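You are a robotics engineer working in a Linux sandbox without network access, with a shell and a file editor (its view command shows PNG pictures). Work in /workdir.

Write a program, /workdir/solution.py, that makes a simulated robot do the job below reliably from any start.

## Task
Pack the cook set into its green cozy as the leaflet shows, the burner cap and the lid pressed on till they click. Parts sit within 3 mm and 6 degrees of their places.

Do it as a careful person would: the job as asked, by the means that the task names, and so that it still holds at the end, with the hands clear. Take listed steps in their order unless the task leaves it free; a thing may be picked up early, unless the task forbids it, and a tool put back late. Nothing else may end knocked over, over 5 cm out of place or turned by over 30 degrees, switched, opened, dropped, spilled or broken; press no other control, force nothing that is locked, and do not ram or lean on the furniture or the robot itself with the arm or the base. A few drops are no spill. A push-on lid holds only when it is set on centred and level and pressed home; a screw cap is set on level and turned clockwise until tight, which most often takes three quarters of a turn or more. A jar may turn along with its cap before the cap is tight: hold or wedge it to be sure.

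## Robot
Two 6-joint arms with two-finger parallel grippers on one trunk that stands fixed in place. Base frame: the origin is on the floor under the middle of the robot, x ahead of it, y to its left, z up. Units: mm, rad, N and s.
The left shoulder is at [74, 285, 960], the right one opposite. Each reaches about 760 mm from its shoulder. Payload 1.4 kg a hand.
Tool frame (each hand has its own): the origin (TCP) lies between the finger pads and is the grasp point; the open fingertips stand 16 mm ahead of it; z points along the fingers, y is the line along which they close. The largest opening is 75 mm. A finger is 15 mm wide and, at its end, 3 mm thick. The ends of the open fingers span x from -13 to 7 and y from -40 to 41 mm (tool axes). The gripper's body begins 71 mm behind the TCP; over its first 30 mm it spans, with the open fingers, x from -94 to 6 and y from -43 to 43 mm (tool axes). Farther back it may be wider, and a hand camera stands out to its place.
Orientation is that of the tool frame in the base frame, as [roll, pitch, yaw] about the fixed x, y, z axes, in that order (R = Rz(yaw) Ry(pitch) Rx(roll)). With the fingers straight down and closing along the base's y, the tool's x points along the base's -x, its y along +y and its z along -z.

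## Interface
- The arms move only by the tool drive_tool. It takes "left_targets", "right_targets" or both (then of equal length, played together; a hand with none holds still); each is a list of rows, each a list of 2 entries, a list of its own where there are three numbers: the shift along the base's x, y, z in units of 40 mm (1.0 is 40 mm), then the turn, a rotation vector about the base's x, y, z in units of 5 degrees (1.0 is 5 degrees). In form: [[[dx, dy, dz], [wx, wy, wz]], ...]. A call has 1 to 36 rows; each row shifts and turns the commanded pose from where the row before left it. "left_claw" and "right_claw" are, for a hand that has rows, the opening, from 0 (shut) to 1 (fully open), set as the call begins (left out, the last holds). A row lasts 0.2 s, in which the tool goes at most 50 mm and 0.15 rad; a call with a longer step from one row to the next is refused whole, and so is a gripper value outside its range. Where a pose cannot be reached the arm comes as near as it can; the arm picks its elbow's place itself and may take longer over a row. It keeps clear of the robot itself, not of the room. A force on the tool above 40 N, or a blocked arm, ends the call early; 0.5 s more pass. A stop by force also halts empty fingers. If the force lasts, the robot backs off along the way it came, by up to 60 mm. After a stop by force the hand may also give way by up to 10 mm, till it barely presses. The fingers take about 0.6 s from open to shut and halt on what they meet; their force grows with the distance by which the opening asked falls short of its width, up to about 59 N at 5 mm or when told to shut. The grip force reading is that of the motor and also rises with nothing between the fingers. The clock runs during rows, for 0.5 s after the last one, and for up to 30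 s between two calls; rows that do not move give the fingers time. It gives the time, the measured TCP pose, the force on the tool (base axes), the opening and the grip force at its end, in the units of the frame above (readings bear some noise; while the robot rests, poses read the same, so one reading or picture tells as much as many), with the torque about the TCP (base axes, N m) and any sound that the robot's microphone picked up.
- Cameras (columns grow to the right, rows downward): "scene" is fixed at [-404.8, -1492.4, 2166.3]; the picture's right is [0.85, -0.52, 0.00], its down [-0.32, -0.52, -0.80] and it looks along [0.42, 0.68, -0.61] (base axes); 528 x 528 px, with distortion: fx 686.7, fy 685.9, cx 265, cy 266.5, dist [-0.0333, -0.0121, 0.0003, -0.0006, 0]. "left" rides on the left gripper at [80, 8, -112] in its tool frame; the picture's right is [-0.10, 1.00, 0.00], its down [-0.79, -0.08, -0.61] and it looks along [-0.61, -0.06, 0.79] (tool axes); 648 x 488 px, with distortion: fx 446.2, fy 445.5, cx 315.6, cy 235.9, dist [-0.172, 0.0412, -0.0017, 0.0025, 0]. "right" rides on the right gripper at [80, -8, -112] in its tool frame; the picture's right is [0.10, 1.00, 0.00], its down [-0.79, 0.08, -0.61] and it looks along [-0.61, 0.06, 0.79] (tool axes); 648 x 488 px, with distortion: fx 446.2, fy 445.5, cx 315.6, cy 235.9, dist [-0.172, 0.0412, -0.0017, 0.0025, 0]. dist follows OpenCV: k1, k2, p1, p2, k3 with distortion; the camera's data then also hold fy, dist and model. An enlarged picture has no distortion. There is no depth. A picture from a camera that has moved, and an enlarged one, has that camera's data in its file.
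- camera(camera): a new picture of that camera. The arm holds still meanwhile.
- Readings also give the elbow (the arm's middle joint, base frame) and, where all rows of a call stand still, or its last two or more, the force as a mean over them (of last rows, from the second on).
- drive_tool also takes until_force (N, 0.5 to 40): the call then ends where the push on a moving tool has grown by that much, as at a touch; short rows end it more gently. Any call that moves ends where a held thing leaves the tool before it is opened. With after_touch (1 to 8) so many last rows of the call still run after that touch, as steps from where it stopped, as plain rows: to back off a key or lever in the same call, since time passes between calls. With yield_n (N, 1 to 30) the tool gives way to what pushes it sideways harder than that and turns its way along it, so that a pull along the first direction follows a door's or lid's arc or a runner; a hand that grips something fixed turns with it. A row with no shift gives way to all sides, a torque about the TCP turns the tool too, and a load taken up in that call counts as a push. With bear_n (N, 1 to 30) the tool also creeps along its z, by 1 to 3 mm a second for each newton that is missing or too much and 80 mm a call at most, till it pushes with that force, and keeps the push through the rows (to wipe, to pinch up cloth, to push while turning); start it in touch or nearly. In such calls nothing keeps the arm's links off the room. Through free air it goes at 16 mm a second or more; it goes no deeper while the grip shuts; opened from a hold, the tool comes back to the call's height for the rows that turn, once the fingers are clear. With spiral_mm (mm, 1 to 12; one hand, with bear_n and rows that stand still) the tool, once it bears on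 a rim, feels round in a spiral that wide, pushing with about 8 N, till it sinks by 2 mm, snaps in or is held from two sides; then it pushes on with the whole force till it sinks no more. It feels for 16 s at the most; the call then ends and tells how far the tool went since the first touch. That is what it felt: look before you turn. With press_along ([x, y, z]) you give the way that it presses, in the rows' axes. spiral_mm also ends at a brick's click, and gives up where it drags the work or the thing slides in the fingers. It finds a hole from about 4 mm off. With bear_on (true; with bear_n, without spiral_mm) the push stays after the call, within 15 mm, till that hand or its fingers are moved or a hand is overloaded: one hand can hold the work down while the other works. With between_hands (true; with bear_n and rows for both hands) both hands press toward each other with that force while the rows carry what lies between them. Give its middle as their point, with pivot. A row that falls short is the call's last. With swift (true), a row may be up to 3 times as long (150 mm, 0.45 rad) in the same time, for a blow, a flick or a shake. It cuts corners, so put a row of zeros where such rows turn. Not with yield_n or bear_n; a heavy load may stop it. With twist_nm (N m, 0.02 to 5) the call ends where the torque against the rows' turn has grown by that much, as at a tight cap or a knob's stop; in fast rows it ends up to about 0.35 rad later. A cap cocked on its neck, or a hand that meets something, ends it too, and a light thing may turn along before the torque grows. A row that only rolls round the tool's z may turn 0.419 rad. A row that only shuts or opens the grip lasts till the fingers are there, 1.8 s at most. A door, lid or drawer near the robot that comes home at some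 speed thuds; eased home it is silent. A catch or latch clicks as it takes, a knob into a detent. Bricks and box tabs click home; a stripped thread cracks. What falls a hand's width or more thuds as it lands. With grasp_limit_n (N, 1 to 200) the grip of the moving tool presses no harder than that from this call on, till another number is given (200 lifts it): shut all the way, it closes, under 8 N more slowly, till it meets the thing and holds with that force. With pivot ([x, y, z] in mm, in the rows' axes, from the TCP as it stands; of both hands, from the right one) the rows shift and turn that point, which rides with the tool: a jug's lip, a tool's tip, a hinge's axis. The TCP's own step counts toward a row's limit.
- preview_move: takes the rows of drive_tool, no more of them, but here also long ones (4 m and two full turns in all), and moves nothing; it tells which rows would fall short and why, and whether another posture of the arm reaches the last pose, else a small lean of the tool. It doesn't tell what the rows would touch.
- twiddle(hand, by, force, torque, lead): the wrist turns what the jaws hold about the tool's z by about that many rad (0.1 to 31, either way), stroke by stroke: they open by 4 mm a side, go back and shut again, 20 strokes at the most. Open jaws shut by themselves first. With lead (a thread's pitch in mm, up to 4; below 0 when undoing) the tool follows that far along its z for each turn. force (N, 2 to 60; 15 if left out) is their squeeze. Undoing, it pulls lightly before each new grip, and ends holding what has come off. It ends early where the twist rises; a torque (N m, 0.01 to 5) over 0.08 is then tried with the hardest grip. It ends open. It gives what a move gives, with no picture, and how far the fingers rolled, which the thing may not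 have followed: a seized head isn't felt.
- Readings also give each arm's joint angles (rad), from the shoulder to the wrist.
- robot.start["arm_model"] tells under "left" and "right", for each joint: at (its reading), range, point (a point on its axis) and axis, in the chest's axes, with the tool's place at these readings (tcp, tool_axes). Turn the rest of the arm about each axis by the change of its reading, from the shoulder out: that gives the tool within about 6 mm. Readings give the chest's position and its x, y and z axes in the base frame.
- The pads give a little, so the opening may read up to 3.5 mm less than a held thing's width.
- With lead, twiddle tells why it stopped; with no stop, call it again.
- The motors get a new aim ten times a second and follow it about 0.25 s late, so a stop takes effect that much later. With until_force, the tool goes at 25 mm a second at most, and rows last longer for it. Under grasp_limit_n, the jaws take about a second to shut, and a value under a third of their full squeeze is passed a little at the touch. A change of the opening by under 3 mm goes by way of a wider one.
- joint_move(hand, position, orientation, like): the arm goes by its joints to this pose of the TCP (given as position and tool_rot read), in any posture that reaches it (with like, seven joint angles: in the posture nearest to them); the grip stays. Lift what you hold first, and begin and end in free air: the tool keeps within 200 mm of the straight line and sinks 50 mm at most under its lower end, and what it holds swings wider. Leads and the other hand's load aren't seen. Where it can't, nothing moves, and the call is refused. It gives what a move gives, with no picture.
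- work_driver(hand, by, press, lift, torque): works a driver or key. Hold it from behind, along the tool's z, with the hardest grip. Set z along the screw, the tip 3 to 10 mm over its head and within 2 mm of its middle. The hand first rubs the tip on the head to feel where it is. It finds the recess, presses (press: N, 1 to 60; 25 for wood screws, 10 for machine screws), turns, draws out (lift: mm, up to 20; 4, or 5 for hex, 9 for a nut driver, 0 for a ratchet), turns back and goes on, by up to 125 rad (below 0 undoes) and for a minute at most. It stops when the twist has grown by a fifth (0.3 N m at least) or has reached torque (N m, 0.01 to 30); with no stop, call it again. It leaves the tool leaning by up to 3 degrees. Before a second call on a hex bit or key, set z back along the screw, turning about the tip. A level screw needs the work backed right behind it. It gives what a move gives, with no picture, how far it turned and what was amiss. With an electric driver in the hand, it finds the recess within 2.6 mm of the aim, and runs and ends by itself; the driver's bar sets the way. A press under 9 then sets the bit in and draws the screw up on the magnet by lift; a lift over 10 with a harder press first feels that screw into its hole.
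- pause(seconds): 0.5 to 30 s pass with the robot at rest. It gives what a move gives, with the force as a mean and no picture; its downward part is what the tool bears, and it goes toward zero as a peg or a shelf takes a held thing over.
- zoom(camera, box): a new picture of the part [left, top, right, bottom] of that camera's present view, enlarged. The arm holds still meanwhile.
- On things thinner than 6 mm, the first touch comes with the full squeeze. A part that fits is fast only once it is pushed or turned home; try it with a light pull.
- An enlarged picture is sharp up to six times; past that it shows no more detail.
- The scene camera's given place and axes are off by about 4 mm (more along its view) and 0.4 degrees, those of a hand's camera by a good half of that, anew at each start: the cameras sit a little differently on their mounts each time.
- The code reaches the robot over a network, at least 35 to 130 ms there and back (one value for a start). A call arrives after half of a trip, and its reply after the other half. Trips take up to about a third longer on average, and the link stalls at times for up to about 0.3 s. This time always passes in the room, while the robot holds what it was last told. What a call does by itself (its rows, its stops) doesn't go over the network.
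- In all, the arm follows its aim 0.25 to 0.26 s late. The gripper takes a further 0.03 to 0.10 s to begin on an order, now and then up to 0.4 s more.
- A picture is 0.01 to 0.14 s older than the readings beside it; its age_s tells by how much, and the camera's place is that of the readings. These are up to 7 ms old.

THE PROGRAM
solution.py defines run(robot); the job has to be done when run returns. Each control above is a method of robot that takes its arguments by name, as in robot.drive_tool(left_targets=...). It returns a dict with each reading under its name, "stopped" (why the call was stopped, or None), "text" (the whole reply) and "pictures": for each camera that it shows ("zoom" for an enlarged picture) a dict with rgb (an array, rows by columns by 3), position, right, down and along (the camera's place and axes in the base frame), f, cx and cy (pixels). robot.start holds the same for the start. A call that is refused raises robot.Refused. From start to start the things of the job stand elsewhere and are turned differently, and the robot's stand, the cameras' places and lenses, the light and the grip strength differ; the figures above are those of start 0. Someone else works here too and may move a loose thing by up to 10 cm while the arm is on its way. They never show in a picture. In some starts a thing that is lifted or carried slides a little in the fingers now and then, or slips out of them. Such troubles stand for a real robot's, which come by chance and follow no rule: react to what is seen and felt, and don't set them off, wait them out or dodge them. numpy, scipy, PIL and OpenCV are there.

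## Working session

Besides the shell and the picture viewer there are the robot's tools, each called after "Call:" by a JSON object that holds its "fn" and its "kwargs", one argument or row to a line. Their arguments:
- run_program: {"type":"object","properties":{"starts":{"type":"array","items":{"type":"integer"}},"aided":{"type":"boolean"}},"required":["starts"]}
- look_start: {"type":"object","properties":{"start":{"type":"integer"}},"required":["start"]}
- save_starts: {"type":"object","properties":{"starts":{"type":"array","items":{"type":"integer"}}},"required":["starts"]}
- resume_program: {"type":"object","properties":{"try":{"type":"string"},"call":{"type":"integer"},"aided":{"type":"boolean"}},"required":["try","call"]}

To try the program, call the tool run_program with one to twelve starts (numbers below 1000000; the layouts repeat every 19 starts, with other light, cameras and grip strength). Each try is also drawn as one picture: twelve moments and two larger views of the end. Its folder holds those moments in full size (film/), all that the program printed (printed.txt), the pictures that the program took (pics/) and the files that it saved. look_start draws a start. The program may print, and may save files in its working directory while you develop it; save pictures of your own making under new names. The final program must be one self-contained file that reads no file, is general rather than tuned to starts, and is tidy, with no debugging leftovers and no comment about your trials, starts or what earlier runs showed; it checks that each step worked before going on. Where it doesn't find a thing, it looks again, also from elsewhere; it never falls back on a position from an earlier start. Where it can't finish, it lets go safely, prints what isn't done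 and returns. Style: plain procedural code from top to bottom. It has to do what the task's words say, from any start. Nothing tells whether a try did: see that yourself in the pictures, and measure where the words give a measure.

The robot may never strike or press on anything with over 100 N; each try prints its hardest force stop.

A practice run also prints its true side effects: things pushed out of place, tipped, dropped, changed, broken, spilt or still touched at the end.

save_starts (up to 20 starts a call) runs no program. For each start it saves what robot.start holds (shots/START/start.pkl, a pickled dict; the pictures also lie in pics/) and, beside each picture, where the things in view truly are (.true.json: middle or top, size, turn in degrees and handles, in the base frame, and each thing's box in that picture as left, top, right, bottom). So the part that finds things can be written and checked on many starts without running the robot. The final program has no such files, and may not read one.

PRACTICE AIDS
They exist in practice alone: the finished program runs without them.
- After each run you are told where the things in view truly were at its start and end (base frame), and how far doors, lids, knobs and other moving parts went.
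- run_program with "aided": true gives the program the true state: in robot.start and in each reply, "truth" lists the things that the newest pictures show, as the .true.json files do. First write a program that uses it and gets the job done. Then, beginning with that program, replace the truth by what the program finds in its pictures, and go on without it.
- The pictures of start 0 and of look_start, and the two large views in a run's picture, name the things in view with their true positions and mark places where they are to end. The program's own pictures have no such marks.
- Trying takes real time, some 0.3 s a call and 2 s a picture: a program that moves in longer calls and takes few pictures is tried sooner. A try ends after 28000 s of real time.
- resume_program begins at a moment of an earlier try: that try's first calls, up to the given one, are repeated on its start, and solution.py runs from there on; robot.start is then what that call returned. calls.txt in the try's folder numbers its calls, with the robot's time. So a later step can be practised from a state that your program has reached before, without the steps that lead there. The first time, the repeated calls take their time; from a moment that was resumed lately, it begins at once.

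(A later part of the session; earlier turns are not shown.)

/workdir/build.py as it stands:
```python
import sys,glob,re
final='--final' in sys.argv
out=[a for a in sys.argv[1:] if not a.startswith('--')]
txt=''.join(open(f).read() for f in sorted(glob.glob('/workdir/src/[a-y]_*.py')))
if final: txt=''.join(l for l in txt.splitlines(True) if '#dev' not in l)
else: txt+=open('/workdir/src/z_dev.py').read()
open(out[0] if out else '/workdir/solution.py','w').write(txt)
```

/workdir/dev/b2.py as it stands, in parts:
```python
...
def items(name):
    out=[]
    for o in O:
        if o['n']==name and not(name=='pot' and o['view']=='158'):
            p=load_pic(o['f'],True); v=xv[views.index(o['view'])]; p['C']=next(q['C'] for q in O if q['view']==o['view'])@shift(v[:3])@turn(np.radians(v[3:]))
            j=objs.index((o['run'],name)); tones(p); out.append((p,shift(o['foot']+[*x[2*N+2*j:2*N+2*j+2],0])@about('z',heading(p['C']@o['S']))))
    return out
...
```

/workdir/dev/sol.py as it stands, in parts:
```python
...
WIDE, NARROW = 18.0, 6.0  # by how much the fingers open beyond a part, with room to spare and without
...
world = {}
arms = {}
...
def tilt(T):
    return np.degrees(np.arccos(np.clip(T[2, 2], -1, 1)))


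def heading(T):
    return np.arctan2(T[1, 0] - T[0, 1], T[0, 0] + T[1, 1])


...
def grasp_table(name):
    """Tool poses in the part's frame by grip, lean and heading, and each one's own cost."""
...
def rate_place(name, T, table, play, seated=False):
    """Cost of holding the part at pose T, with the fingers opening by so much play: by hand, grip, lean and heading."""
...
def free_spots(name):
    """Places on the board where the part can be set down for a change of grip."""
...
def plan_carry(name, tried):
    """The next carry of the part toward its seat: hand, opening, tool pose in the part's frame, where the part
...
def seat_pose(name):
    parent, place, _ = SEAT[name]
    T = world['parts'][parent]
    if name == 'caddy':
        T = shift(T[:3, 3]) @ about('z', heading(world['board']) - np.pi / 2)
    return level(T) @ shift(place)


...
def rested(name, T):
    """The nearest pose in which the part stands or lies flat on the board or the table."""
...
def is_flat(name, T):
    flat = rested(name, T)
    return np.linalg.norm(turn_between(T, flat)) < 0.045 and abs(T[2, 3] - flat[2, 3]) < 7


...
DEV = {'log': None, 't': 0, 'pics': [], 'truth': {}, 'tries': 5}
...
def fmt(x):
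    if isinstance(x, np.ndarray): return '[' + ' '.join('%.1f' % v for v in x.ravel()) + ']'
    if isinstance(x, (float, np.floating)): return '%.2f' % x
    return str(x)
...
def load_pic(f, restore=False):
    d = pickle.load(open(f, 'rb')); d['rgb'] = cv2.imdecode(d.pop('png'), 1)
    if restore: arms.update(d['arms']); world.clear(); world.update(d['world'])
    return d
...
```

```bash
cd /workdir; cat src/c_move.py src/d_see.py src/h_act.py
```

```text
# ---------------------------------------------------------------- moving

def take_readings(reply):
    for hand, arm in arms.items():
        arm['read'] = shift(reply[hand + '_position'])
        arm['read'][:3, :3] = Rotation.from_euler('xyz', reply[hand + '_tool_rot']).as_matrix()
        arm['width'] = reply[hand + '_width']


def tool_pose(hand):
    return true_pose(hand, joints_for(hand, arms[hand]['read']))


def as_read(hand, T):
    """The pose that the readings show when the tool truly is at T."""
    return forward(hand, readings_for(hand, T))


def drive(robot, hand, poses, opening=None, **options):
    """Commands poses, as the readings count them, one to a row."""
    arm = arms[hand]
    if opening is not None:
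        options[hand + '_claw'] = float(np.clip(opening / FULL_OPENING, 0, 1))
    poses = [T for A, B in zip([arm['command']] + poses, poses) for T in line(A, B, 43)]
    for start in range(0, len(poses), 36):
        path = [arm['command']] + poses[start:start + 36]
        rows = [[((B - A)[:3, 3] / 40).tolist(), (np.degrees(turn_between(A, B)) / 5).tolist()] for A, B in zip(path, path[1:])]
        reply = robot.drive_tool(**{hand + '_targets': rows}, **options)
        arm['command'] = path[-1]
        take_readings(reply)
        arm['heard'] += str(reply.get('heard', ''))
        note_reply(hand, reply)  #dev
        if reply['stopped'] or 'out of reach' in reply['text']:
            arm['command'] = arm['read']
            break
    return reply


def line(A, B, step=30.0):
    """Rows from pose A to pose B."""
    move, spin = B[:3, 3] - A[:3, 3], turn_between(A, B)
    count = int(np.ceil(max(np.linalg.norm(move) / step, np.linalg.norm(spin) * 300 / step, 1)))
    return [shift(A[:3, 3] + s * move) @ turn(s * spin) @ shift(-A[:3, 3]) @ A for s in np.arange(1, count + 1) / count]


def paced(poses):
    """Rows picked from a dense path so that the tool starts and stops gently."""
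    lengths = [max(np.linalg.norm(B[:3, 3] - A[:3, 3]), 320 * np.linalg.norm(turn_between(A, B)))
               for A, B in zip(poses, poses[1:])]
    along, rows, last = np.r_[0, np.cumsum(lengths)], [], 0.0
    for T, s in zip(poses[1:-1], along[1:-1]):
        if s - last > min(34, 8 + 0.7 * last, 4 + 0.8 * (along[-1] - s)):
            rows.append(T)
            last = s
    return rows + [poses[-1]]


def load_points(hand):
    """Points on the part that the hand holds, in the tool frame."""
    if not arms[hand]['holds']:
        return np.zeros((0, 3))
    name, held = arms[hand]['holds']
    angles = np.linspace(0, 2 * np.pi, 24, endpoint=False)
    return apply(held, [(outer * np.cos(a), outer * np.sin(a), z)
                        for _, outer, height in RINGS[name] for z in (0, height) for a in angles])


def route(hand, goal, width):
    """A dense path of joint angles to the goal: up as far as is needed, across by the joints, and down."""
    start = true_pose(hand, joints_for(hand, arms[hand]['command']))
    points = np.vstack([hand_points(width)[::2], load_points(hand)])
    best = None
    for height in world['top'] + np.array([0, 70, 100, 130, 160, 190, 220]):
        upright = [readings_for(hand, np.array([T] + line(T, raised(T, max(height - T[2, 3], 0)), 5))) for T in (start, goal)]
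        legs = [leg.clip(JOINT_MIN + 0.01, JOINT_MAX - 0.01) for leg in upright]
        count = int(np.abs(legs[0][-1] - legs[1][-1]).dot([800, 500, 400, 320, 320, 320]) / 6) + 2
        across = np.linspace(legs[0][-1], legs[1][-1], count)
        path = np.vstack([legs[0], across, legs[1][::-1]])
        swept = apply(true_pose(hand, across[::2]), points)
        room = min(clearance(swept).min(), swept[..., 2].min() - world['top'] - 50)
        if best is None or room > best[0] + 1:
            best = room, path
        if room > 18:
            break
    note('route', hand, 'room %.0f' % best[0], swept.reshape(-1, 3)[clearance(swept.reshape(-1, 1, 3)).argmin()], start[:3, 3], goal[:3, 3]) if best[0] < 12 else None  #dev
    return best[1]


def travel(robot, hand, goal, opening=None):
    """Takes the tool to a pose, clear of everything. Tells whether it got there."""
    arm = arms[hand]
    if not arms[other_hand(hand)]['parked'] and goal is not PARKING[hand]:
        park(robot, other_hand(hand))
    arm['parked'], arm['rests'], arm['droop'] = False, 0, np.zeros(6)
    start = arm['command']
    path = forward(hand, route(hand, goal, max(arm['width'], opening or 0)))
    reply = drive(robot, hand, paced(path) + [path[-1]], opening)
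    if reply['stopped'] and not (arm['holds'] and arm['width'] < EMPTY):
        passed = np.linalg.norm((path - arm['read'])[:, :3, 3], axis=1).argmin()
        drive(robot, hand, line(arm['command'], path[passed]) + paced([*path[passed::-1], start]))
    return not reply['stopped'] and np.linalg.norm((arm['read'] - path[-1])[:3, 3]) < 25


def park(robot, hand):
    travel(robot, hand, PARKING[hand])
    arms[hand]['parked'] = True


def aim_for(hand, goal, push=0.0):
    """The pose to command for the tool to come to rest at the goal, or to push straight down there (N)."""
    q = readings_for(hand, goal)
    return forward(hand, q + arms[hand]['droop'] + joint_torques(hand, q, PINCH, -push * UP) / STIFFNESS)


def glide(robot, hand, goal, step, push=0.0):
    """Goes straight to a pose close by. A slight tremble, which dies away there, keeps the joints from sticking."""
    aim = aim_for(hand, goal, push)
    rows = joints_for(hand, np.array(line(arms[hand]['command'], aim, step) + [aim] * 8))
    swing = np.r_[np.full(len(rows) - 8, 0.9), np.linspace(0.9, 0.3, 7), 0] * (-1) ** np.arange(len(rows))
    return drive(robot, hand, list(forward(hand, rows + np.outer(swing, TREMBLE))))


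def learn_droop(hand, goal):
    """Learns from the tool's rest near the goal by how much the joints droop there, less with each time.
    Tells whether it is close."""
    arm = arms[hand]
    miss = (as_read(hand, goal) - arm['read'])[:3, 3]
    error = readings_for(hand, goal) - joints_for(hand, arm['read'])
    arm['rests'] += 1
    arm['droop'] = np.clip(arm['droop'] + max(1 / (arm['rests'] + 0.5), 0.25) * error, -0.05, 0.05)
    note('  settle', miss, 'droop', arm['droop'] * 1000)  #dev
    return np.linalg.norm(miss * [1, 1, 0.6]) < 2.2


def settle(robot, hand, goal):
    """Glides to a pose in free air, again if it comes to rest off it."""
    for _ in range(3):
        glide(robot, hand, goal, 6)
        if learn_droop(hand, goal):
            break


def set_fingers(robot, hand, opening, **options):
    return drive(robot, hand, [arms[hand]['command']] * 5, opening, **options)


# ---------------------------------------------------------------- pictures

def project(pic, points):
    """Pixels of points given in the camera's frame."""
    depth = np.maximum(points[..., 2], 1)
    x, y = (points[..., 0] / depth).clip(-1.3, 1.3), (points[..., 1] / depth).clip(-1.3, 1.3)
    k1, k2, p1, p2, _ = pic['dist']
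    r2 = x * x + y * y
    radial = 1 + k1 * r2 + k2 * r2 * r2
    return np.stack([pic['cx'] + pic['f'] * (x * radial + 2 * p1 * x * y + p2 * (r2 + 2 * x * x)),
                     pic['cy'] + pic['fy'] * (y * radial + p1 * (r2 + 2 * y * y) + 2 * p2 * x * y)], -1)


def camera_pose(pic):
    return true_pose(pic['hand'], pic['joints']) @ arms[pic['hand']]['camera']


def on_plane(pic, pixels, height):
    """Where the rays through pixels meet a level plane."""
    matrix = np.array([[pic['f'], 0, pic['cx']], [0, pic['fy'], pic['cy']], [0, 0, 1]])
    xy = cv2.undistortPointsIter(np.array(pixels, float).reshape(-1, 1, 2), matrix, pic['dist'], None, None, (3, 10, 1e-3))
    C = camera_pose(pic)
    rays = np.c_[xy[:, 0], np.ones(len(xy))] @ C[:3, :3].T
    return C[:3, 3] + rays * ((height - C[2, 3]) / np.minimum(rays[:, 2], -0.01))[:, None]


def sample(image, pixels):
    """The image's values at pixels; zero outside it."""
    u, v = np.round(pixels[..., 0]).astype(int), np.round(pixels[..., 1]).astype(int)
    rows, columns = image.shape
    return image[v.clip(0, rows - 1), u.clip(0, columns - 1)] * ((u > 1) & (u < columns - 2) & (v > 1) & (v < rows - 2))


def hand_mask(pic, margin):
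    """The pixels that the camera's own hand covers."""
    mask = np.zeros(pic['rgb'].shape[:2], np.uint8)
    pieces = [box_points((-94, -44, -101), (8, 44, -62), 200)]
    for side in (1, -1):
        sections = finger_sections(pic['width'], side)
        pieces += [np.vstack(pair) for pair in zip(sections, sections[1:])]
    for piece in pieces:
        corners = (piece[:, None] + margin * np.r_[np.eye(3), -np.eye(3)]).reshape(-1, 3)
        seen = apply(inverse(arms[pic['hand']]['camera']), corners)
        hull = cv2.convexHull((seen[:, :2] / np.maximum(seen[:, 2:], 5)).astype(np.float32))[:, 0]
        outline = np.linspace(hull, np.roll(hull, -1, 0), 8, axis=1).reshape(-1, 2)
        cv2.fillPoly(mask, [np.round(project(pic, np.c_[outline, np.ones(len(outline))])).astype(np.int32)], 1)
    return mask > 0


def given_pose(picture):
    T = shift(picture['position'])
    T[:3, :3] = Rotation.from_matrix(np.c_[picture['right'], picture['down'], picture['along']]).as_matrix()
    return T


def photo(robot, hand, centre=None, radius=0):
    """A new picture of a hand's camera: the whole view, or the part round a ball, enlarged.
    The camera's place that comes with it tells the tool's pose more steadily than the readings do."""
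    arm = arms[hand]
    if centre is None:
        reply = robot.camera(camera=hand)
    else:
        seen = apply(inverse(tool_pose(hand) @ arm['camera']), centre)
        size = np.array(arm['lens']['rgb'].shape[1::-1], float)
        half = size / 2 * np.clip(2 * arm['lens']['f'] * radius / max(seen[2], 50) / size[1], 0.2, 0.98)
        pixel = np.clip(project(arm['lens'], seen), half, size - half)
        reply = robot.zoom(camera=hand, box=[int(v) for v in np.r_[pixel - half, pixel + half]])
    picture = reply['pictures'][hand if centre is None else 'zoom']
    arm['mounts'].append((inverse(arm['read']) @ given_pose(picture))[:3, 3])
    arm['mount'][:3, 3] = np.mean(arm['mounts'], 0)
    arm['read'] = given_pose(picture) @ inverse(arm['mount'])
    pic = {'rgb': np.asarray(picture['rgb'], np.uint8), 'f': picture['f'], 'fy': picture.get('fy', picture['f']),
           'cx': picture['cx'], 'cy': picture['cy'], 'dist': np.array(picture.get('dist', np.zeros(5)), float),
           'hand': hand, 'joints': joints_for(hand, arm['read']), 'width': arm['width']}
    note_photo(pic, reply)  #dev
    return pic


def view_pose(hand, target, distance, slant, facing, part):
    """A tool pose from which the camera sees the target above the fingers, about so far off and so many
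    degrees from the vertical; with facing, looking in that direction of the compass; with a part (name and
    pose), past what might hide it. Also its cost."""
    distances, leans, headings = np.meshgrid(distance * np.array([0.85, 1, 1.2, 1.5]),
                                             np.radians(np.arange(-30, 41, 10)), np.radians(np.arange(0, 360, 15)))
    attitude = about('z', headings) @ about('y', np.pi - leans)
    camera = attitude @ arms[hand]['camera']
    ray = camera[..., :3, :3] @ unit(np.array([0, -0.21, 1]))
    poses = shift(target - ray * distances[..., None] - camera[..., :3, 3]) @ attitude
    cost = rate_poses(hand, poses, FULL_OPENING, 0, 25, 45) + 6 * np.abs(np.log(distances / distance))
    cost += ((np.degrees(np.arccos(-ray[..., 2])) - slant) / 12) ** 2 + np.maximum(230 - poses[..., 0, 3], 0) / 10
    if facing is None:
        cost += 0.5 * np.abs(joints_for(hand, poses)[..., 5])
    else:
        cost += 5 * (1 - np.cos(headings - facing))
    if part:
        cost += 8 * screened(*part, (poses @ arms[hand]['camera'])[..., :3, 3].reshape(-1, 3)).reshape(cost.shape)
    best = np.unravel_index(cost.argmin(), cost.shape)
    return poses[best], cost[best]


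def look_at(robot, hands, target, distance, slant, facing=None, part=None):
    """Points the camera of the best placed of these hands at the target. Gives that hand, or None."""
    views = {hand: view_pose(hand, np.asarray(target, float), distance, slant, facing, part) for hand in hands}
    hand = min(hands, key=lambda h: views[h][1] + 1.5 * arms[h]['parked'])
    if np.isinf(views[hand][1]):
        return None
    travel(robot, hand, views[hand][0], FULL_OPENING)
    drive(robot, hand, [arms[hand]['command']])
    return hand


# ---------------------------------------------------------------- handling the parts

def lower(robot, hand, goal, step=2.5):
    """Glides down to a pose, with a light push if the tool hangs back. Gives how far above it the tool stays."""
    for push in (0, 2, 4):
        glide(robot, hand, goal, step, push)
        lag = (arms[hand]['read'] - as_read(hand, goal))[:3, 3]
        note('    lag', lag)  #dev
        if lag[2] < 2.5:
            break
    if push:
        glide(robot, hand, goal, 4)
    return lag[2]


def lift(robot, hand, height):
    drive(robot, hand, line(arms[hand]['command'], aim_for(hand, raised(tool_pose(hand), height)), 8))


def let_go(robot, hand):
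    """Opens the fingers as far as there is room, and draws them up off the part."""
    arm, tool = arms[hand], tool_pose(hand)
    (name, held), width = arm['holds'], arm['width'] + 1.3
    roomy = [more for more in (24, 18, 14, 10) if clearance(apply(tool, hand_points(width + more))) > 3]
    set_fingers(robot, hand, width + max(roomy, default=NARROW))
    arm['holds'], world['parts'][name] = None, tool @ held
    glide(robot, hand, raised(tool, 25), 4)
    lift(robot, hand, max(world['top'] + 80 - tool[2, 3], 10))


def reach_round(robot, hand, name, grasp, opening):
    """Steers the open fingers round the part by sight. Tells whether they got there."""
    parts = world['parts']
    planned = parts[name]
    top = apply(planned, edges(SHAPE[name], UP * 500 + 1, 5)[0])[:, 2].max()
    if not travel(robot, hand, raised(planned @ grasp, top + 26 - apply(planned @ grasp, PINCH)[2]), opening):
        return False
    for first in (True, False):
        pic = photo(robot, hand, middle(name, parts[name]), RADIUS[name] + 40)
        hiding = screens(pic, [name], planned[:3, 3])
        offsets = np.r_[np.zeros((1, 3)), 6 * np.eye(3), -6 * np.eye(3)] if first else np.zeros((1, 3))
        fits = [fit(pic, SHAPE[name], shift(offset) @ parts[name], (8, 8, 3, 1, 1, 3), narrowing(pic, planned, 1.5 + first), hiding)
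                for offset in offsets]
        T = max(fits, key=lambda T: presence(pic, name, T, hiding))
        score, length = edge_score(pic, SHAPE[name], T, hiding)
        note('  approach', pic['n'], score, length / RADIUS[name], likeness(pic, name, T, hiding), 'moved', middle(name, T) - middle(name, parts[name]), np.degrees(turn_between(parts[name], T)))  #dev
        if length > 3 * RADIUS[name]:
            if score < 0.55 or np.linalg.norm(middle(name, T) - middle(name, parts[name])) > (20 if first else 8):
                break
            parts[name] = T
        if first:
            settle(robot, hand, raised(parts[name] @ grasp, 12))
        elif lower(robot, hand, parts[name] @ grasp) < 6:
            return True
    lift(robot, hand, 50)
    return False


def gripped(name, held, grasp):
    """The part's pose in the tool's frame once the pads have squared it up and pushed it to their middle."""
    if name != 'pot':
        axis = held[:3, 2]
        squared = axis * ([0, 1, 0] if abs(axis[1]) > 0.9 else [1, 0, 1])
        held = shift(PINCH) @ tipping(axis, squared) @ shift(-PINCH) @ held
    return shift([0, -apply(held @ grasp, PINCH)[1], 0]) @ held


def pick_up(robot, name, plan):
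    """Grips the part and lifts it. If it hangs otherwise than it should, it is put back.
    Gives the pose from which it was lifted, or None."""
    hand, arm, parts = plan['hand'], arms[plan['hand']], world['parts']
    if not reach_round(robot, hand, name, plan['grasp'], plan['opening']):
        return None
    set_fingers(robot, hand, 0)
    tool = tool_pose(hand)
    held = inverse(tool) @ parts.pop(name)
    note('  grip', 'width', arm['width'], 'off', (held @ plan['grasp'])[:3, 3])  #dev
    arm['holds'] = name, gripped(name, held, plan['grasp'])
    lift(robot, hand, rim_height() - world['top'] + 10 if in_cozy(tool[:3, 3]) else 30)
    if see_held(robot, hand):
        return tool @ arm['holds'][1]
    if arm['holds']:
        glide(robot, hand, tool, 3)
        let_go(robot, hand)
    return None


def see_held(robot, hand):
    """Tells whether a new picture shows the part in the fingers. A hand that has lost it opens and rises."""
    arm = arms[hand]
    name, held = arm['holds']
    T = tool_pose(hand) @ held
    if arm['width'] > (EMPTY if name == 'pot' else 6):
        seen = track_held(photo(robot, hand, middle(name, T), RADIUS[name] + 30))
        if seen or name != 'pot':
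            return seen
    note('LOST', name, arm['width'])  #dev
    arm['holds'], world['parts'][name] = None, fallen(name, T)
    set_fingers(robot, hand, 20)
    lift(robot, hand, 40)
    return False


def best_heading(hand, place):
    """The place, turned about the upright so that the hand gets there best with the part as it is held."""
    name, held = arms[hand]['holds']
    turns = np.radians(np.arange(0, 360, 5)) if name != 'caddy' else np.zeros(1)
    centre = middle(name, place)
    places = shift(centre) @ about('z', turns) @ shift(-centre) @ place
    cost = rate_poses(hand, places @ inverse(held), arms[hand]['width'] + NARROW, 80, 0.5, 7, [name])
    cost += 0.3 * (1 - np.cos(turns))
    note('  heading', np.degrees(turns[cost.argmin()]), cost.min())  #dev
    return places[cost.argmin()] if np.isfinite(cost.min()) else None


def set_down(robot, hand, place):
    """Puts the held part down on the table."""
    arm = arms[hand]
    travel(robot, hand, raised(place @ inverse(arm['holds'][1]), 25))
    if see_held(robot, hand) or arm['holds']:
        goal = place @ inverse(arm['holds'][1])
        settle(robot, hand, raised(goal, 12))
        glide(robot, hand, raised(goal, -5), 2)
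        let_go(robot, hand)


def look_past(robot, hand):
    """Moves the held part a little aside, to where the camera sees most of the packed parts, and finds them
    from there. Tells whether it did."""
    pic, cozy, shape = tones(photo(robot, hand)), world['parts']['cozy'], joint_shape(world['packed'])
    offsets = [(r * np.cos(a), r * np.sin(a), 10) for r in (0, 50, 90) for a in np.radians(np.arange(0, 360, 30))]
    poses = shift(offsets) @ tool_pose(hand)
    costs = rate_poses(hand, poses, arms[hand]['width'], 0, 6, 15) + np.linalg.norm(offsets, axis=1) / 60
    costs[clearance(apply(poses, load_points(hand))) < 8] = np.inf
    for i in np.flatnonzero(np.isfinite(costs)):
        view = dict(pic, joints=readings_for(hand, poses[i]))
        costs[i] -= 4 * np.log(10 + visible_edges(view, shape, cozy, screens(view, world['packed'], cozy[:3, 3]))[2])
    note('  past', np.array(offsets[costs.argmin()]), costs.min())  #dev
    glide(robot, hand, poses[costs.argmin()], 10)
    return find_packed(photo(robot, hand))


def shows_seat(pic, name, low):
    """Whether the picture shows enough of the packed parts, past the pot's wall and the held part, to steer by."""
    if name in SMALL:
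        return not low or camera_pose(pic)[2, 3] > rim_height() + OVER_RIM
    pot = world['parts'].get('pot')
    return pot is not None and visible_edges(pic, SHAPE['pot'], pot, screens(pic, ['pot'], pot[:3, 3]))[2] > 120


def steer(robot, hand, place):
    """Brings the held part straight over its seat, first above the rim and then just above the seat's mouth:
    by sight where the view allows, else by what was last seen. Gives the tool's pose with the part seated, or None."""
    arm = arms[hand]
    name, held = arm['holds']
    if name in ('pot', 'lid') and not look_past(robot, hand):
        return None

    def seat_now():
        seat = seat_pose(name)
        return seat @ about('z', heading(place) - heading(seat))

    off = 1.5 if name in ('pot', 'lid') else 3
    for low, height, within in ((False, rim_height() - place[2, 3] + 14, 3), (True, SEAT[name][2] + 6, 1)):
        for attempt in range(7):
            goal = raised(seat_now() @ inverse(arm['holds'][1]), height)
            if glide(robot, hand, goal, 6)['stopped'] or arm['width'] < EMPTY:
                return None
            part = tool_pose(hand) @ arm['holds'][1]
            pic = photo(robot, hand, part[:3, 3], 75) if name in SMALL else photo(robot, hand)
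            learn_droop(hand, goal)
            if not low and not (track_held(pic) and np.linalg.norm(turn_between(held, arm['holds'][1]) * [1, 1, 0.5]) < 0.1):
                return None
            if shows_seat(pic, name, low):
                seen = track_packed(pic, off, off / 3 if name in SMALL else 0.05, 0.45 if low else 0.6)
                if not seen and (low or not look_past(robot, hand)):
                    return None
                off = 1.5
            miss = inverse(raised(seat_now(), height)) @ tool_pose(hand) @ arm['holds'][1]
            note('  steer', pic['n'], 0.0, 'h', height, 'miss', seat_now()[:3, :3] @ miss[:3, 3], tilt(miss), relative(name))  #dev
            if np.linalg.norm(miss[:2, 3]) > 20:
                return None
            if np.linalg.norm(miss[:2, 3]) < within + attempt / 4 and abs(miss[2, 3]) < 3 + within and tilt(miss) < 1 + within:
                break
        else:
            return None
    return seat_now() @ inverse(arm['holds'][1])


def press_home(robot, hand, goal):
    """Presses the held cap or lid straight down, harder and harder. Tells whether it was heard to click."""
    arm = arms[hand]
    for push in (6, 11, 16, 21, 26):
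        if 'snap' in arm['heard'] or glide(robot, hand, goal, 5, push)['stopped']:
            break
        note('  press', push, (arms[hand]['read'] - as_read(hand, goal))[:3, 3], np.degrees(turn_between(as_read(hand, goal), arms[hand]['read'])))  #dev
    drive(robot, hand, line(arm['command'], aim_for(hand, goal), 12))
    return 'snap' in arm['heard']


def put_in(robot, hand, place):
    """Steers the held part over its seat, eases it in, lowers it and lets go. Tells whether it went home."""
    name = arms[hand]['holds'][0]
    goal = steer(robot, hand, place)
    if goal is None:
        return False
    arms[hand]['heard'] = ''
    home = lower(robot, hand, raised(goal, max(SEAT[name][2] - 8, 0)), 1) < 5
    note('  entered', home, relative(name))  #dev
    if name in CLICKING:
        home = home and press_home(robot, hand, goal)
    else:
        home = home and lower(robot, hand, raised(goal, -1)) < 5
    if home:
        let_go(robot, hand)
    return home


def carry(robot, name, plan):
    """Takes the part where the plan says. If it won't go into its seat, it is put back. Tells whether it went in."""
    hand, arm = plan['hand'], arms[plan['hand']]
    origin = pick_up(robot, name, plan)
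    if origin is None:
        return False
    for _ in range(3 if plan['seat'] else 0):
        seat = seat_pose(name)
        place = best_heading(hand, seat @ about('z', heading(plan['place']) - heading(seat)))
        if place is None:
            break
        over = raised(place @ inverse(arm['holds'][1]), rim_height() - place[2, 3] + 22)
        if travel(robot, hand, over) and put_in(robot, hand, place):
            return True
        world['inspected by'] = None
        glide(robot, hand, raised(tool_pose(hand), max(over[2, 3] - tool_pose(hand)[2, 3], 0)), 3)
        if not see_held(robot, hand):
            break
    if arm['holds']:
        place = None if plan['seat'] else best_heading(hand, plan['place'])
        set_down(robot, hand, origin if place is None else place)
    return False


def pack(robot, name):
    """Takes a part to its seat, by as many carries as that needs. Tells whether it sits there."""
    tried = []
    for _ in range(CARRIES):
        if not locate(robot, name):
            return False
        check_surroundings(robot, name)
        plan = plan_carry(name, tried)
        if plan and not plan['seat'] and look_at(robot, [plan['hand']], plan['place'][:3, 3], 260, 20):
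            plan = plan_carry(name, tried) if check_surroundings(robot, name) else plan
        if plan is None:
            return False
        note('PLAN', name, plan['hand'], plan['seat'], plan['info'])  #dev
        tried.append((plan['hand'], world['parts'][name] @ plan['grasp']))
        if plan['seat'] and world['inspected by'] != plan['hand']:
            inspect(robot, plan['hand'])
        home = carry(robot, name, plan) or (name not in CLICKING and in_cozy(world['parts'][name][:3, 3]))
        if home and is_seated(robot, plan['hand'], name):
            return True
    return False


def clear_hands(robot):
    """Puts down whatever is still held, and takes both hands away."""
    for hand, arm in arms.items():
        if arm['holds']:
            name = arm['holds'][0]
            places = [best_heading(hand, shift(spot)) for spot in free_spots(name)]
            below = rested(name, tool_pose(hand) @ arm['holds'][1])
            set_down(robot, hand, next((place for place in places if place is not None), below))
    for hand in SIDE:
        park(robot, hand)


def run(robot):
    world.update(top=749.0, board=shift([450, 0, 749]), parts={}, packed=[])
    world['inspected by'] = None
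    for hand in list(SIDE)[::-1]:
        arms[hand] = {'calibration': np.zeros(12), 'holds': None, 'parked': False, 'droop': np.zeros(6), 'heard': '',
                      'lens': robot.start['pictures'][hand], 'mask margin': 2.0}
    take_readings(robot.start)
    note_truth(robot.start)  #dev
    for arm in arms.values():
        arm['command'] = arm['read']
        arm['camera'] = inverse(arm['read']) @ given_pose(arm['lens'])
        arm['mount'], arm['mounts'] = arm['camera'].copy(), [arm['camera'][:3, 3]]
    try:
        if survey(robot):
            world['packed'].append('cozy')
            for name in ORDER:
                if not pack(robot, name):
                    break
    except robot.Refused as refusal:
        print('The robot refused a call:', refusal)
    clear_hands(robot)
    missing = [name for name in ORDER if name not in world['packed']]
    print('Not packed: ' + ', '.join(missing) if missing else 'The cook set is packed.')
```

```bash
cd /workdir; cat src/g_track.py src/z_dev.py; cat dev/s4.py; cat dev/lg.sh dev/odd.sh
```

```text
# ---------------------------------------------------------------- keeping track of the parts

def screens(pic, skip, near):
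    """The shapes and poses of what may hide a part near this point."""
    found = [(SHAPE[name], T) for name, T in world['parts'].items()
             if name not in skip and np.linalg.norm((T[:3, 3] - near)[:2]) < RADIUS[name] + 130]
    if arms[pic['hand']]['holds'] and arms[pic['hand']]['holds'][0] not in skip:
        name, held = arms[pic['hand']]['holds']
        found.append((SHAPE[name], true_pose(pic['hand'], pic['joints']) @ held))
    return found


def taken(name, T):
    """Whether another part is known to be on this spot. A small part may well lie in a large one."""
    return any(np.linalg.norm((middle(name, T) - middle(other, P))[:2]) < 0.6 * max(RADIUS[name], RADIUS[other])
               for other, P in world['parts'].items()
               if other != name and other not in world['packed'] and (name not in SMALL or other in SMALL))


def confirm(robot, name, T):
    """Takes a close look at where the part may be, and more looks from elsewhere while it shows off that spot or
    only faintly. Keeps its pose and gives the hand that saw it, if it is there."""
    faint = []
    for _ in range(4):
        centre = middle(name, T)
        facing = np.arctan2(T[1, 2], T[0, 2]) if name == 'measure' and abs(T[2, 2]) < 0.7 else None
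        if facing is not None and np.cos(facing) < 0:
            facing += np.pi
        slant = ((45, 25, 60) if name == 'cap' else (30, 50, 10))[len(faint) % 3]
        hand = look_at(robot, SIDE, centre, 200 + RADIUS[name], slant / (1 + in_cozy(centre)), facing, (name, T))
        if hand is None:
            break
        pic = photo(robot, hand, centre, RADIUS[name] + 45)
        hiding = screens(pic, [name], T[:3, 3])
        best = max(search(pic, name, hiding, LANDING[name] * in_cozy(centre)), refine(pic, name, T, 4, hiding),
                   key=lambda item: item[0])
        score, T = polish(pic, name, best, hiding) if best[0] > 0.2 else best
        note('confirm', name, hand, pic['n'], score, versus(name, T), 'taken' if score > SURE and taken(name, T) else '')  #dev
        if score < FAINT or taken(name, T):
            break
        if np.linalg.norm(middle(name, T) - centre) < 25:
            if score > SURE or any(np.linalg.norm((T - P)[:3, 3]) < 7 and T[:3, 2] @ P[:3, 2] > 0.99 for P in faint):
                world['parts'][name] = T
                return hand
            faint.append(T)
    return None


def find_in(robot, name, pics, lifted=0):
    """Follows up the likeliest sightings of the part in these pictures."""
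    tried = []
    for score, T in sorted((search(pic, name, (), lifted) for pic in pics), key=lambda item: -item[0]):
        if score > 0.12 and len(tried) < 3 and not taken(name, T) and all(np.linalg.norm(T[:3, 3] - p) > 30 for p in tried):
            if confirm(robot, name, T):
                return True
            tried.append(T[:3, 3])
    return False


def overview(robot, hand, spots, distance, slant=25):
    """Pictures of these spots of the table; y counts outward on the hand's side."""
    return [photo(robot, hand) for x, y in spots
            if look_at(robot, [hand], (x, -SIDE[hand] * y, world['top']), distance, slant)]


def locate(robot, name):
    """Finds the part anew: where it was last seen, then round there, then in the cozy, then all over the table."""
    last = world['parts'].pop(name, None)
    if last is not None:
        if confirm(robot, name, last):
            return True
        hand = look_at(robot, SIDE, middle(name, last), 380, 15)
        if hand and find_in(robot, name, [photo(robot, hand)]):
            return True
        centre = middle('pot', world['parts']['cozy'])
        hand = look_at(robot, SIDE, centre, 260, 5)
        if hand and find_in(robot, name, [photo(robot, hand, centre, 100)], LANDING[name]):
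            return True
    sides = ['left', 'right'] if name in ('pot', 'lid') else ['right', 'left']
    return any(find_in(robot, name, overview(robot, hand, spots, distance, slant))
               for spots, distance, slant in ((SURVEY, 400, 25), (SEARCH, 330, 10)) for hand in sides)


def check_surroundings(robot, name):
    """Looks for other loose parts that have been moved into the present view. Tells whether there are any."""
    pic, moved = photo(robot, next(hand for hand in SIDE if not arms[hand]['parked'])), False
    hiding = [(SHAPE[packed], world['parts'][packed]) for packed in world['packed'][:2]]
    for other in ORDER:
        if other != name and other not in world['packed']:
            (score, T), known = search(pic, other, hiding), world['parts'].get(other)
            if (score > (SURE if other in SMALL else 0.55) and not taken(other, T) and not in_cozy(middle(other, T))
                    and (known is None or np.linalg.norm(middle(other, T) - middle(other, known)) > 20)):
                note('moved?', other, score, versus(other, T))  #dev
                moved |= bool(confirm(robot, other, T))
    return moved


def joint_shape(names):
    """Upright parts as one shape, in the frame of the first."""
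    shape = []
    for name in names:
        T = inverse(world['parts'][names[0]]) @ world['parts'][name]
        for x, y, profile in SHAPE[name]:
            at = apply(T, [x, y, 0])
            shape.append((at[0], at[1], [(r, z + at[2]) for r, z in profile]))
    return shape


def move_packed(names, before, after):
    for name in names:
        world['parts'][name] = after @ inverse(before) @ world['parts'][name]


def track_packed(pic, off, rise, least):
    """Fits the packed parts, which stand level, to the picture: all together, then by the pot alone, then the
    caddy with its load, which has play in the pot. Off and rise tell how far out they may be, sideways and up.
    Tells whether the picture shows at least that share of their edges."""
    parts, packed, before = world['parts'], world['packed'], world['parts']['cozy']
    shape, hiding = joint_shape(packed), screens(pic, packed, before[:3, 3])
    after = level(fit(pic, shape, before, (off, off, rise, 0.01, 0.01, 1.5), narrowing(pic, before, off), hiding))
    score, length = edge_score(pic, shape, after, hiding, 1.5)
    note('   packed', pic.get('n'), score, length, (after - before)[:3, 3])  #dev
    if score < least or length < 60:
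        return False
    move_packed(packed, before, after)
    inside = [name for name in packed[2:] if name != 'lid']
    for names, play, along in ((packed[1:2], 0.7, packed), (inside, 1.5, inside)):
        if names:
            before, shape = parts[names[0]], joint_shape(names)
            hiding = screens(pic, names, before[:3, 3])
            if visible_edges(pic, shape, before, hiding)[2] > 120:
                after = fit(pic, shape, before, (play, play, 0.05, 0.01, 0.01, 2 * play), narrowing(pic, before, play), hiding)
                move_packed(along, before, level(after))
    return True


def find_packed(pic):
    """Finds the packed parts in a picture, where they were or wherever they have been moved. Tells whether it did."""
    if track_packed(pic, 4, 0.5, 0.72):
        return True
    before, shape = world['parts']['cozy'], joint_shape(world['packed'])
    radius, height = (70, 70) if 'pot' in world['packed'] else (75, 36)
    turns = np.radians(np.arange(0, 360, 8) if 'caddy' in world['packed'] else [0])
    poses = [shift(centre - UP * height) @ about('z', heading(before) + angle)
             for centre in circle_votes(pic, radius, world['top'] + height, 3) for angle in turns
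             if np.linalg.norm((centre - before[:3, 3])[:2]) < 130]
    sigma = 2 * scale_at(pic, before[:3, 3])
    hiding = screens(pic, world['packed'], before[:3, 3])
    poses = sorted(poses, key=lambda T: -edge_score(pic, shape, T, hiding, sigma)[0])[:3] + [before]
    poses = [level(fit(pic, shape, T, (6, 6, 2, 0.01, 0.01, 4), narrowing(pic, T, 4), hiding)) for T in poses]
    after = max(poses, key=lambda T: edge_score(pic, shape, T, hiding, 1.5)[0])
    move_packed(world['packed'], before, after)
    if track_packed(pic, 2, 1, 0.6):
        return True
    move_packed(world['packed'], after, before)
    return False


def track_held(pic):
    """Fits the part in the hand to the picture, and tells whether it is there. It is taken to have slid or
    swung between the fingers only if that fits clearly better."""
    hand = pic['hand']
    (name, held), tool = arms[hand]['holds'], true_pose(hand, pic['joints'])
    hiding, axes = screens(pic, [name], tool[:3, 3]), tool[:3, :3]
    firm = (2, 2, 2, 1.5, 1.5, 1.5) if name in ('pot', 'caddy', 'lid') else (2, 1, 2, 0.2, 0.3, 0.2)
    fits = [fit(pic, SHAPE[name], tool @ held, firm, narrowing(pic, tool, off), hiding, axes) for off in (0.4, 1.5)]
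    score, T = max([(presence(pic, name, P, hiding), P) for P in fits], key=lambda item: item[0])
    firm_score = score  #dev
    sigma = 1.5 * scale_at(pic, T[:3, 3])
    for enough, swings, slides in ((0.75, range(-16, 17, 8), range(-8, 9, 4)), (SEATED, range(-90, 91, 12), (-9, 0, 9))):
        if score > enough:
            break
        moved = [tool @ shift(PINCH + [x, 0, z]) @ about('y', swing) @ shift(-PINCH) @ held
                 for swing in np.radians(swings) for x in slides for z in slides]
        for guess in sorted(moved, key=lambda P: -edge_score(pic, SHAPE[name], P, hiding, sigma)[0])[:6]:
            P = fit(pic, SHAPE[name], guess, (4, 1, 4, 2, 6, 3), narrowing(pic, guess, 2), hiding, axes)
            doubt = 0.08 + 0.1 * np.linalg.norm(turn_between(tool @ held, P)).clip(0, 0.5)
            score, T = max((score, T), ((1 - doubt) * presence(pic, name, P, hiding), P), key=lambda item: item[0])
    if score > HELD:
        arms[hand]['holds'] = name, inverse(tool) @ T
    note('  held', pic['n'], firm_score, score, 'moved', (inverse(tool) @ T)[:3, 3] - held[:3, 3], np.degrees(turn_between(held, inverse(tool) @ T)))  #dev
    return score > HELD


def inspect(robot, hand, slant=30):
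    """Looks into the cozy, with this hand if it can, and brings the packed parts' poses up to date.
    Gives the hand that saw them, or None."""
    world['inspected by'] = None
    for distance in (280, 380):
        centre = middle('pot', world['parts']['cozy'])
        hand = look_at(robot, [hand], centre, distance, slant) or look_at(robot, SIDE, centre, distance, slant)
        if hand is None:
            break
        if find_packed(photo(robot, hand, centre, 105) if distance < 300 else photo(robot, hand)):
            note('inspect', hand, DEV['n'], relative())  #dev
            world['inspected by'] = hand
            break
    return world['inspected by']


def shows_seated(pic, name):
    """Whether the picture shows the part level, centred and down in its seat."""
    seat = seat_pose(name)
    hiding = screens(pic, [name], seat[:3, 3])
    fits = [fit(pic, SHAPE[name], raised(world['parts'][name], up), (1, 1, 2, 3, 3, 4), narrowing(pic, seat, 1.5), hiding)
            for up in (0, 5, 12)]
    score, T = max([(presence(pic, name, T, hiding), T) for T in fits], key=lambda item: item[0])
    miss = inverse(seat) @ T
    note('seated?', name, pic['n'], score, 'miss', miss[:3, 3], tilt(miss), 'yaw %.1f' % np.degrees(heading(miss)), relative(name))  #dev
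    return (score > SEATED and np.linalg.norm(miss[:2, 3]) < 3 and abs(miss[2, 3]) < 3.5 and tilt(miss) < 5
            and (name != 'caddy' or abs(heading(miss)) < np.radians(4)))


def is_seated(robot, hand, name):
    """Checks by sight, from up to three sides, that the part sits in its seat, and counts it as packed if so."""
    parts, known = world['parts'], dict(world['parts'])
    world['packed'].append(name)
    parts[name] = shift(seat_pose(name)[:3, 3]) @ about('z', heading(parts[name]))
    for eye, slant in ((hand, 30), (other_hand(hand), 25), (hand, 12)):
        eye = inspect(robot, eye, slant)
        if eye and shows_seated(photo(robot, eye, middle(name, parts[name]), RADIUS[name] + 25), name):
            return True
    world['packed'].remove(name)
    parts.update(known)
    world['inspected by'] = None
    return False


def circle_cozy(robot, hand, cozy):
    """Sightings of the cozy by one hand from three sides, each a picture and a pose."""
    sightings = []
    for aside, slant in ((-1, 20), (0, 50), (1, 20), (0, 15), (0.5, 35), (-0.5, 35)):
        centre = middle('cozy', sightings[-1][1] if sightings else cozy)
        outward = np.arctan2(centre[1] + 300 * SIDE[hand], centre[0] - 60)
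        if len(sightings) < 3 and look_at(robot, [hand], centre, 260, slant, outward + aside):
            pic = photo(robot, hand, centre, 115) if sightings else photo(robot, hand)
            T = sight_cozy(pic)
            sightings += [] if T is None else [(pic, T)]
    return sightings


def survey(robot):
    """Looks the table over, calibrates both arms on the cozy, and finds the parts. Tells if there is a cozy."""
    pics = []
    for hand, arm in arms.items():
        mine = overview(robot, hand, SURVEY, 400)
        arm['cast'] = find_cast(mine)
        arm['camera'] = shift(np.median([find_camera(dict(pic)) for pic in mine], 0)) @ arm['mount']
        pics += mine
    spot, views = None, pics
    for _ in range(3):
        sightings = [(pic, T) for pic in views for T in [sight_cozy(pic)] if T is not None]
        if sightings:
            cozy = sightings[-1][1]
            world['board'] = shift([cozy[0, 3] - 25, cozy[1, 3], world['top']])
            world['leaflet'] = world['board'] @ shift([170, 0, -BOARD[2]])
            close = [circle_cozy(robot, hand, cozy) for hand in list(SIDE)[::-1]]
            spot = calibrate(sightings + sum(close, [])) if min(map(len, close)) > 1 else None
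        if spot is not None:
            break
        views = [pic for hand in SIDE for pic in overview(robot, hand, SEARCH[::4] + SEARCH[5:6], 330, 10)]
    else:
        return False
    world['top'], world['parts']['cozy'] = spot[2], shift(spot)
    world['board'] = find_board(pics)
    world['leaflet'] = find_leaflet(pics)
    for name in ['pot', 'lid', 'caddy', 'burner', 'match case', 'measure', 'flask', 'cap']:
        find_in(robot, name, pics) or locate(robot, name)
    return True


# ---- dev
import pickle, time
DEV = {'log': None, 't': 0, 'pics': [], 'truth': {}, 'tries': 5}
NAME={'burner':'brass spirit burner','cap':'black burner cap','measure':'blue fuel measure','match case':'yellow match case','flask':'small fuel flask','cozy':'green pot cozy','pot':'wide camp pot','lid':'wide camp pot lid','caddy':'orange caddy'}
def fmt(x):
    if isinstance(x, np.ndarray): return '[' + ' '.join('%.1f' % v for v in x.ravel()) + ']'
    if isinstance(x, (float, np.floating)): return '%.2f' % x
    return str(x)
def note(*a):
    if DEV.get('stdout'): print(*map(fmt, a)); return
    if DEV['log'] is None: DEV['log'] = open('log.txt', 'w')
    print('%5.0f' % DEV['t'], *map(fmt, a), file=DEV['log'], flush=True)
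def note_truth(reply):
    for t in reply.get('truth') or []: DEV['truth'][t['name']] = t
def note_reply(hand, reply):
    DEV['t'] = reply['t']; note_truth(reply)
    odd = {k: v for k, v in reply.items() if k not in ('t', 'text', 'pictures', 'truth', 'stopped') and not k.startswith(('left_', 'right_', 'chest')) and 'allow a turn' not in k and k != 'stops so far'}
    if odd or reply['stopped']: note('REPLY', hand, reply['stopped'], odd)
def note_photo(pic, reply):
    note_truth(reply); DEV['n'] = pic['n'] = DEV.get('n', 0) + 1
    pic['truth'] = {t['name']: t for t in reply.get('truth') or []}
    import os; os.makedirs('p', exist_ok=True)
    d = {k: v for k, v in pic.items() if k != 'rgb'}; d['png'] = cv2.imencode('.png', pic['rgb'])[1]; d['tag'] = DEV.get('tag')
    d['arms'] = {h: {k: v for k, v in a.items() if k != 'lens'} for h, a in arms.items()}; d['world'] = {k: v for k, v in world.items() if k != 'sightings'}
    pickle.dump(d, open('p/%03d.pkl' % pic['n'], 'wb'))
def load_pic(f, restore=False):
    d = pickle.load(open(f, 'rb')); d['rgb'] = cv2.imdecode(d.pop('png'), 1)
    if restore: arms.update(d['arms']); world.clear(); world.update(d['world'])
    return d
def draw(pic, items, k=1):
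    im = cv2.resize(pic['rgb'][..., ::-1], None, fx=k, fy=k, interpolation=cv2.INTER_CUBIC)
    for shape, T, *o in items:
        X = visible_edges(pic, shape, T, o[0] if o else ())[0]
        for u in project(pic, apply(inverse(camera_pose(pic)) @ T, X)): cv2.circle(im, tuple(int(x) for x in ((u + .5) * k * 4 - 2)), 3, (255, 255, 0), -1, cv2.LINE_AA, 2)
    return im
def versus(name, T, truth=None):
    t = (truth or DEV['truth']).get(NAME[name])
    if not t or T is None: return 'no truth'
    s = fmt(middle(name, T) - t['centre']) + ' tilt %.1f/%d' % (tilt(T), t['tilt'])
    return s + (' yaw %.1f/%d' % (np.degrees(heading(T)), t['yaw']) if name == 'caddy' else '')
def relative(name=None):
    tr = DEV['truth']; c = lambda n: np.array(tr[NAME[n]]['centre'], float)
    if not tr: return ''
    try:
        if name in (None, 'pot'):
            return 'TRUE pot-cozy %s' % fmt((c('pot') - c('cozy'))[:2]) + (' est %s' % fmt((world['parts']['pot'] - world['parts']['cozy'])[:2, 3]) if 'pot' in world['packed'] else '')
        parent, place, _ = SEAT[name]; seat = c(parent) - UP * HEIGHT[parent] / 2 + apply(about('z', np.radians(tr[NAME[parent]]['yaw'])), place)
        return 'TRUE %s t%d' % (fmt(c(name) - UP * HEIGHT[name] / 2 - seat), tr[NAME[name]]['tilt'])
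    except KeyError: return ''
import sys,glob; sys.path.insert(0,'/workdir/dev')
import sol; from sol import *
DEV['log']=open('/dev/null','w')
f='/workdir/runs/026_start22/p/080.pkl'; d=load_pic(f,True); name='match case'; T0=world['parts'][name]; c=middle(name,T0)
for a in range(0,180,10):
    world['parts'][name]=shift(c)@about('z',np.radians(a))@shift(-c)@T0; T=world['parts'][name]
    p=plan_carry(name,[]); print('%.0f'%np.degrees(np.arctan2(T[1,2],T[0,2])),p and (p['hand'],p['info'],fmt(p['place'][:3,3])))
#!/bin/bash
# lg.sh run from to : condensed log
awk -v a=${2:-0} -v b=${3:-99999} '$1>=a && $1<=b' /workdir/runs/$1/log.txt | grep -v "held\|settle\|approach\|steer\|lag\|sight\|inspect\|heading\|press \|entered" | cut -c1-130
#!/bin/bash
# odd.sh run : events out of the ordinary
for d in /workdir/runs/$1_start*; do echo "== $(basename $d) plans $(grep -c PLAN $d/log.txt)"; awk '/LOST|FETCH|entered False|moved\?/ || (/REPLY/ && !/snap/) || (/seated\?/ && ($0 ~ / 0\.[0-5][0-9] miss/)) || (/confirm/ && $0 ~ / 0\.[0-4][0-9] /)' $d/log.txt | cut -c1-140; grep PLAN $d/log.txt | awk '{k=$3; if (k==p && s=="True") print "   again:", $0; p=k; s=($0 ~ /True/)?"True":"False"}' | cut -c1-110; done
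```

```bash
cd /workdir; export OMP_NUM_THREADS=1; python3 build.py dev/sol.py; dev/lg.sh 028_start75 | tail -30; ls runs/028_start75/p | tail -3
cat > dev/s7.py <<'E'
import sys,glob; sys.path.insert(0,'/workdir/dev')
import sol; from sol import *
DEV['log']=open('/dev/null','w')
f=sys.argv[1]; name=sys.argv[2]; d=load_pic(f,True)
for n,T in world['parts'].items(): print(n, fmt(T[:3,3]), '%.1f'%tilt(T))
print('leaflet',fmt(world['leaflet'][:3,3]),np.degrees(heading(world['leaflet'])),'board',fmt(world['board'][:3,3]))
for h in arms: print(h,fmt(np.degrees(arms[h]['calibration'])))
table,own=grasp_table(name); start=world['parts'][name]; start=rested(name,start) if is_flat(name,start) else start
for play in (WIDE,NARROW):
    pick=rate_place(name,start,table,play)+own
    print('pick',play,[ (h,g,[(l*5-180,round(float(pick[h,g,l].min()),1)) for l in range(pick.shape[2]) if np.isfinite(pick[h,g,l].min())]) for h in range(2) for g in range(pick.shape[1])])
put=rate_place(name,seat_pose(name),table,NARROW,True)+own
print('put',[ (h,g,[(l*5-180,round(float(put[h,g,l].min()),1)) for l in range(put.shape[2]) if np.isfinite(put[h,g,l].min())]) for h in range(2) for g in range(put.shape[1])])
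print(len(free_spots(name)))
p=plan_carry(name,[]); print(p and (p['hand'],p['seat'],p['info']))
E
python3 dev/s7.py runs/028_start75/p/055.pkl burner
```

```text
   54 route right room -5 [366.6 -416.0 1229.0] [290.0 -350.0 1000.0] [432.3 108.2 919.6]
   65 calib 10 top 750.10 rms 0.63 [-1.4 1.5 -1.2 4.1 1.7 -0.5 0.0 0.0 -0.1 0.3 -0.5 0.0] [0.8 -1.9 0.8 -2.5 -1.7 1.2 0.0 0.2 0.0 
   78 confirm pot left 15 0.85 [6.3 -10.7 0.6] tilt 0.5/0 
   84 confirm lid left 16 0.57 [9.1 -15.0 -1.2] tilt 5.7/6 
   98 confirm caddy right 17 0.85 [-9.0 -19.9 -2.1] tilt 0.7/0 yaw 18.5/21 
  113 confirm burner left 18 0.84 [7.4 -15.8 0.7] tilt 0.3/0 
  126 confirm match case right 19 0.75 [-8.3 -8.5 0.5] tilt 90.0/90 
  134 confirm measure right 20 0.90 [-3.0 -7.4 0.4] tilt 0.2/0 
  144 confirm flask right 21 0.79 [-9.9 -17.6 -0.2] tilt 0.7/0 
  154 confirm cap right 22 0.71 [-10.9 -15.0 -0.1] tilt 13.0/14 
  162 confirm pot left 23 0.85 [6.5 -10.7 0.3] tilt 0.5/0 
  162 PLAN pot left True g0 lean 25 cost 0.5 (pick 0.2 put 0.3)
  170    packed 25 0.85 2188.10 [0.2 -0.4 0.3]
  182   grip width 3.00 off [-0.4 0.6 -0.3]
  187   past [-77.9 -45.0 10.0] -25.58
  192    packed 30 0.83 809.20 [0.8 0.6 -1.1]
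  223    packed 35 0.83 2706.42 [-0.3 -0.8 1.6]
  223 seated? pot 36 0.84 miss [-0.4 0.0 -0.3] 0.50 yaw 20.0 TRUE pot-cozy [1.0 -1.0] est [0.0 0.0]
  232 confirm caddy right 37 0.86 [-9.3 -20.2 -2.7] tilt 0.7/0 yaw 18.5/21 
  239 PLAN caddy right False g0 lean 30 cost 6.2 (pick 0.6 put 0.0)
  253   grip width 12.90 off [0.3 1.2 1.9]
  279 confirm caddy right 44 0.85 [-2.9 -13.2 0.4] tilt 0.3/0 yaw -39.5/-37 
  279 PLAN caddy left True g0 lean 35 cost 0.6 (pick 0.5 put 0.1)
  301   grip width 12.70 off [0.4 0.6 -0.4]
  309    packed 49 0.86 207.14 [0.6 -1.0 -0.1]
  312    packed 50 0.88 181.41 [0.3 0.5 -0.1]
  314    packed 51 0.82 222.17 [-0.8 -1.4 -0.1]
  338    packed 52 0.82 4525.12 [-0.7 3.0 1.0]
  338 seated? caddy 53 0.82 miss [-0.8 -0.6 0.3] 0.29 yaw -0.0 TRUE [0.0 1.0 0.1] t0
  342 confirm burner left 54 0.83 [8.1 -14.1 0.7] tilt 0.1/0 
053.pkl
054.pkl
055.pkl
cozy [559.0 115.4 750.9] 0.0
lid [694.9 447.8 745.4] 5.7
match case [359.0 -194.9 751.5] 90.0
measure [386.1 4.6 749.4] 0.2
flask [490.0 -258.9 748.3] 0.7
cap [430.2 -280.4 745.4] 13.0
pot [559.0 115.4 755.9] 0.0
caddy [558.6 116.2 758.9] 0.0
burner [595.1 261.9 749.7] 0.1
leaflet [712.8 102.2 741.1] 3.0 board [528.0 116.1 750.1]
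left [0.8 -1.9 0.8 -2.5 -1.7 1.2 0.0 0.2 0.0 0.2 0.0 -0.0]
right [-1.4 1.5 -1.2 4.1 1.7 -0.5 0.0 0.0 -0.1 0.3 -0.5 0.0]
pick 18.0 [(0, 0, []), (0, 1, []), (1, 0, [(-35, 1.1), (-30, 0.9), (-25, 0.8), (-20, 0.7), (-15, 0.6), (-10, 0.7), (-5, 1.1), (15, 1.4), (20, 0.4), (25, 0.4), (30, 0.4), (35, 0.4), (40, 0.6), (45, 0.8), (50, 0.9)]), (1, 1, [(-40, 1.8), (-35, 1.5), (-30, 1.3), (-25, 1.2), (-20, 1.1), (-15, 1.0), (-10, 1.1), (-5, 1.7), (15, 2.1), (20, 0.8), (25, 0.8), (30, 0.8), (35, 0.8), (40, 1.0), (45, 1.1), (50, 1.3)])]
pick 6.0 [(0, 0, []), (0, 1, []), (1, 0, [(-35, 1.1), (-30, 0.9), (-25, 0.8), (-20, 0.7), (-15, 0.6), (-10, 0.7), (-5, 1.1), (15, 1.3), (20, 0.4), (25, 0.3), (30, 0.4), (35, 0.4), (40, 0.6), (45, 0.8), (50, 0.9)]), (1, 1, [(-40, 1.8), (-35, 1.5), (-30, 1.3), (-25, 1.2), (-20, 1.1), (-15, 1.0), (-10, 1.1), (-5, 1.7), (15, 2.1), (20, 0.8), (25, 0.7), (30, 0.7), (35, 0.8), (40, 1.0), (45, 1.1), (50, 1.3)])]
put [(0, 0, []), (0, 1, []), (1, 0, []), (1, 1, [])]
34
None
```

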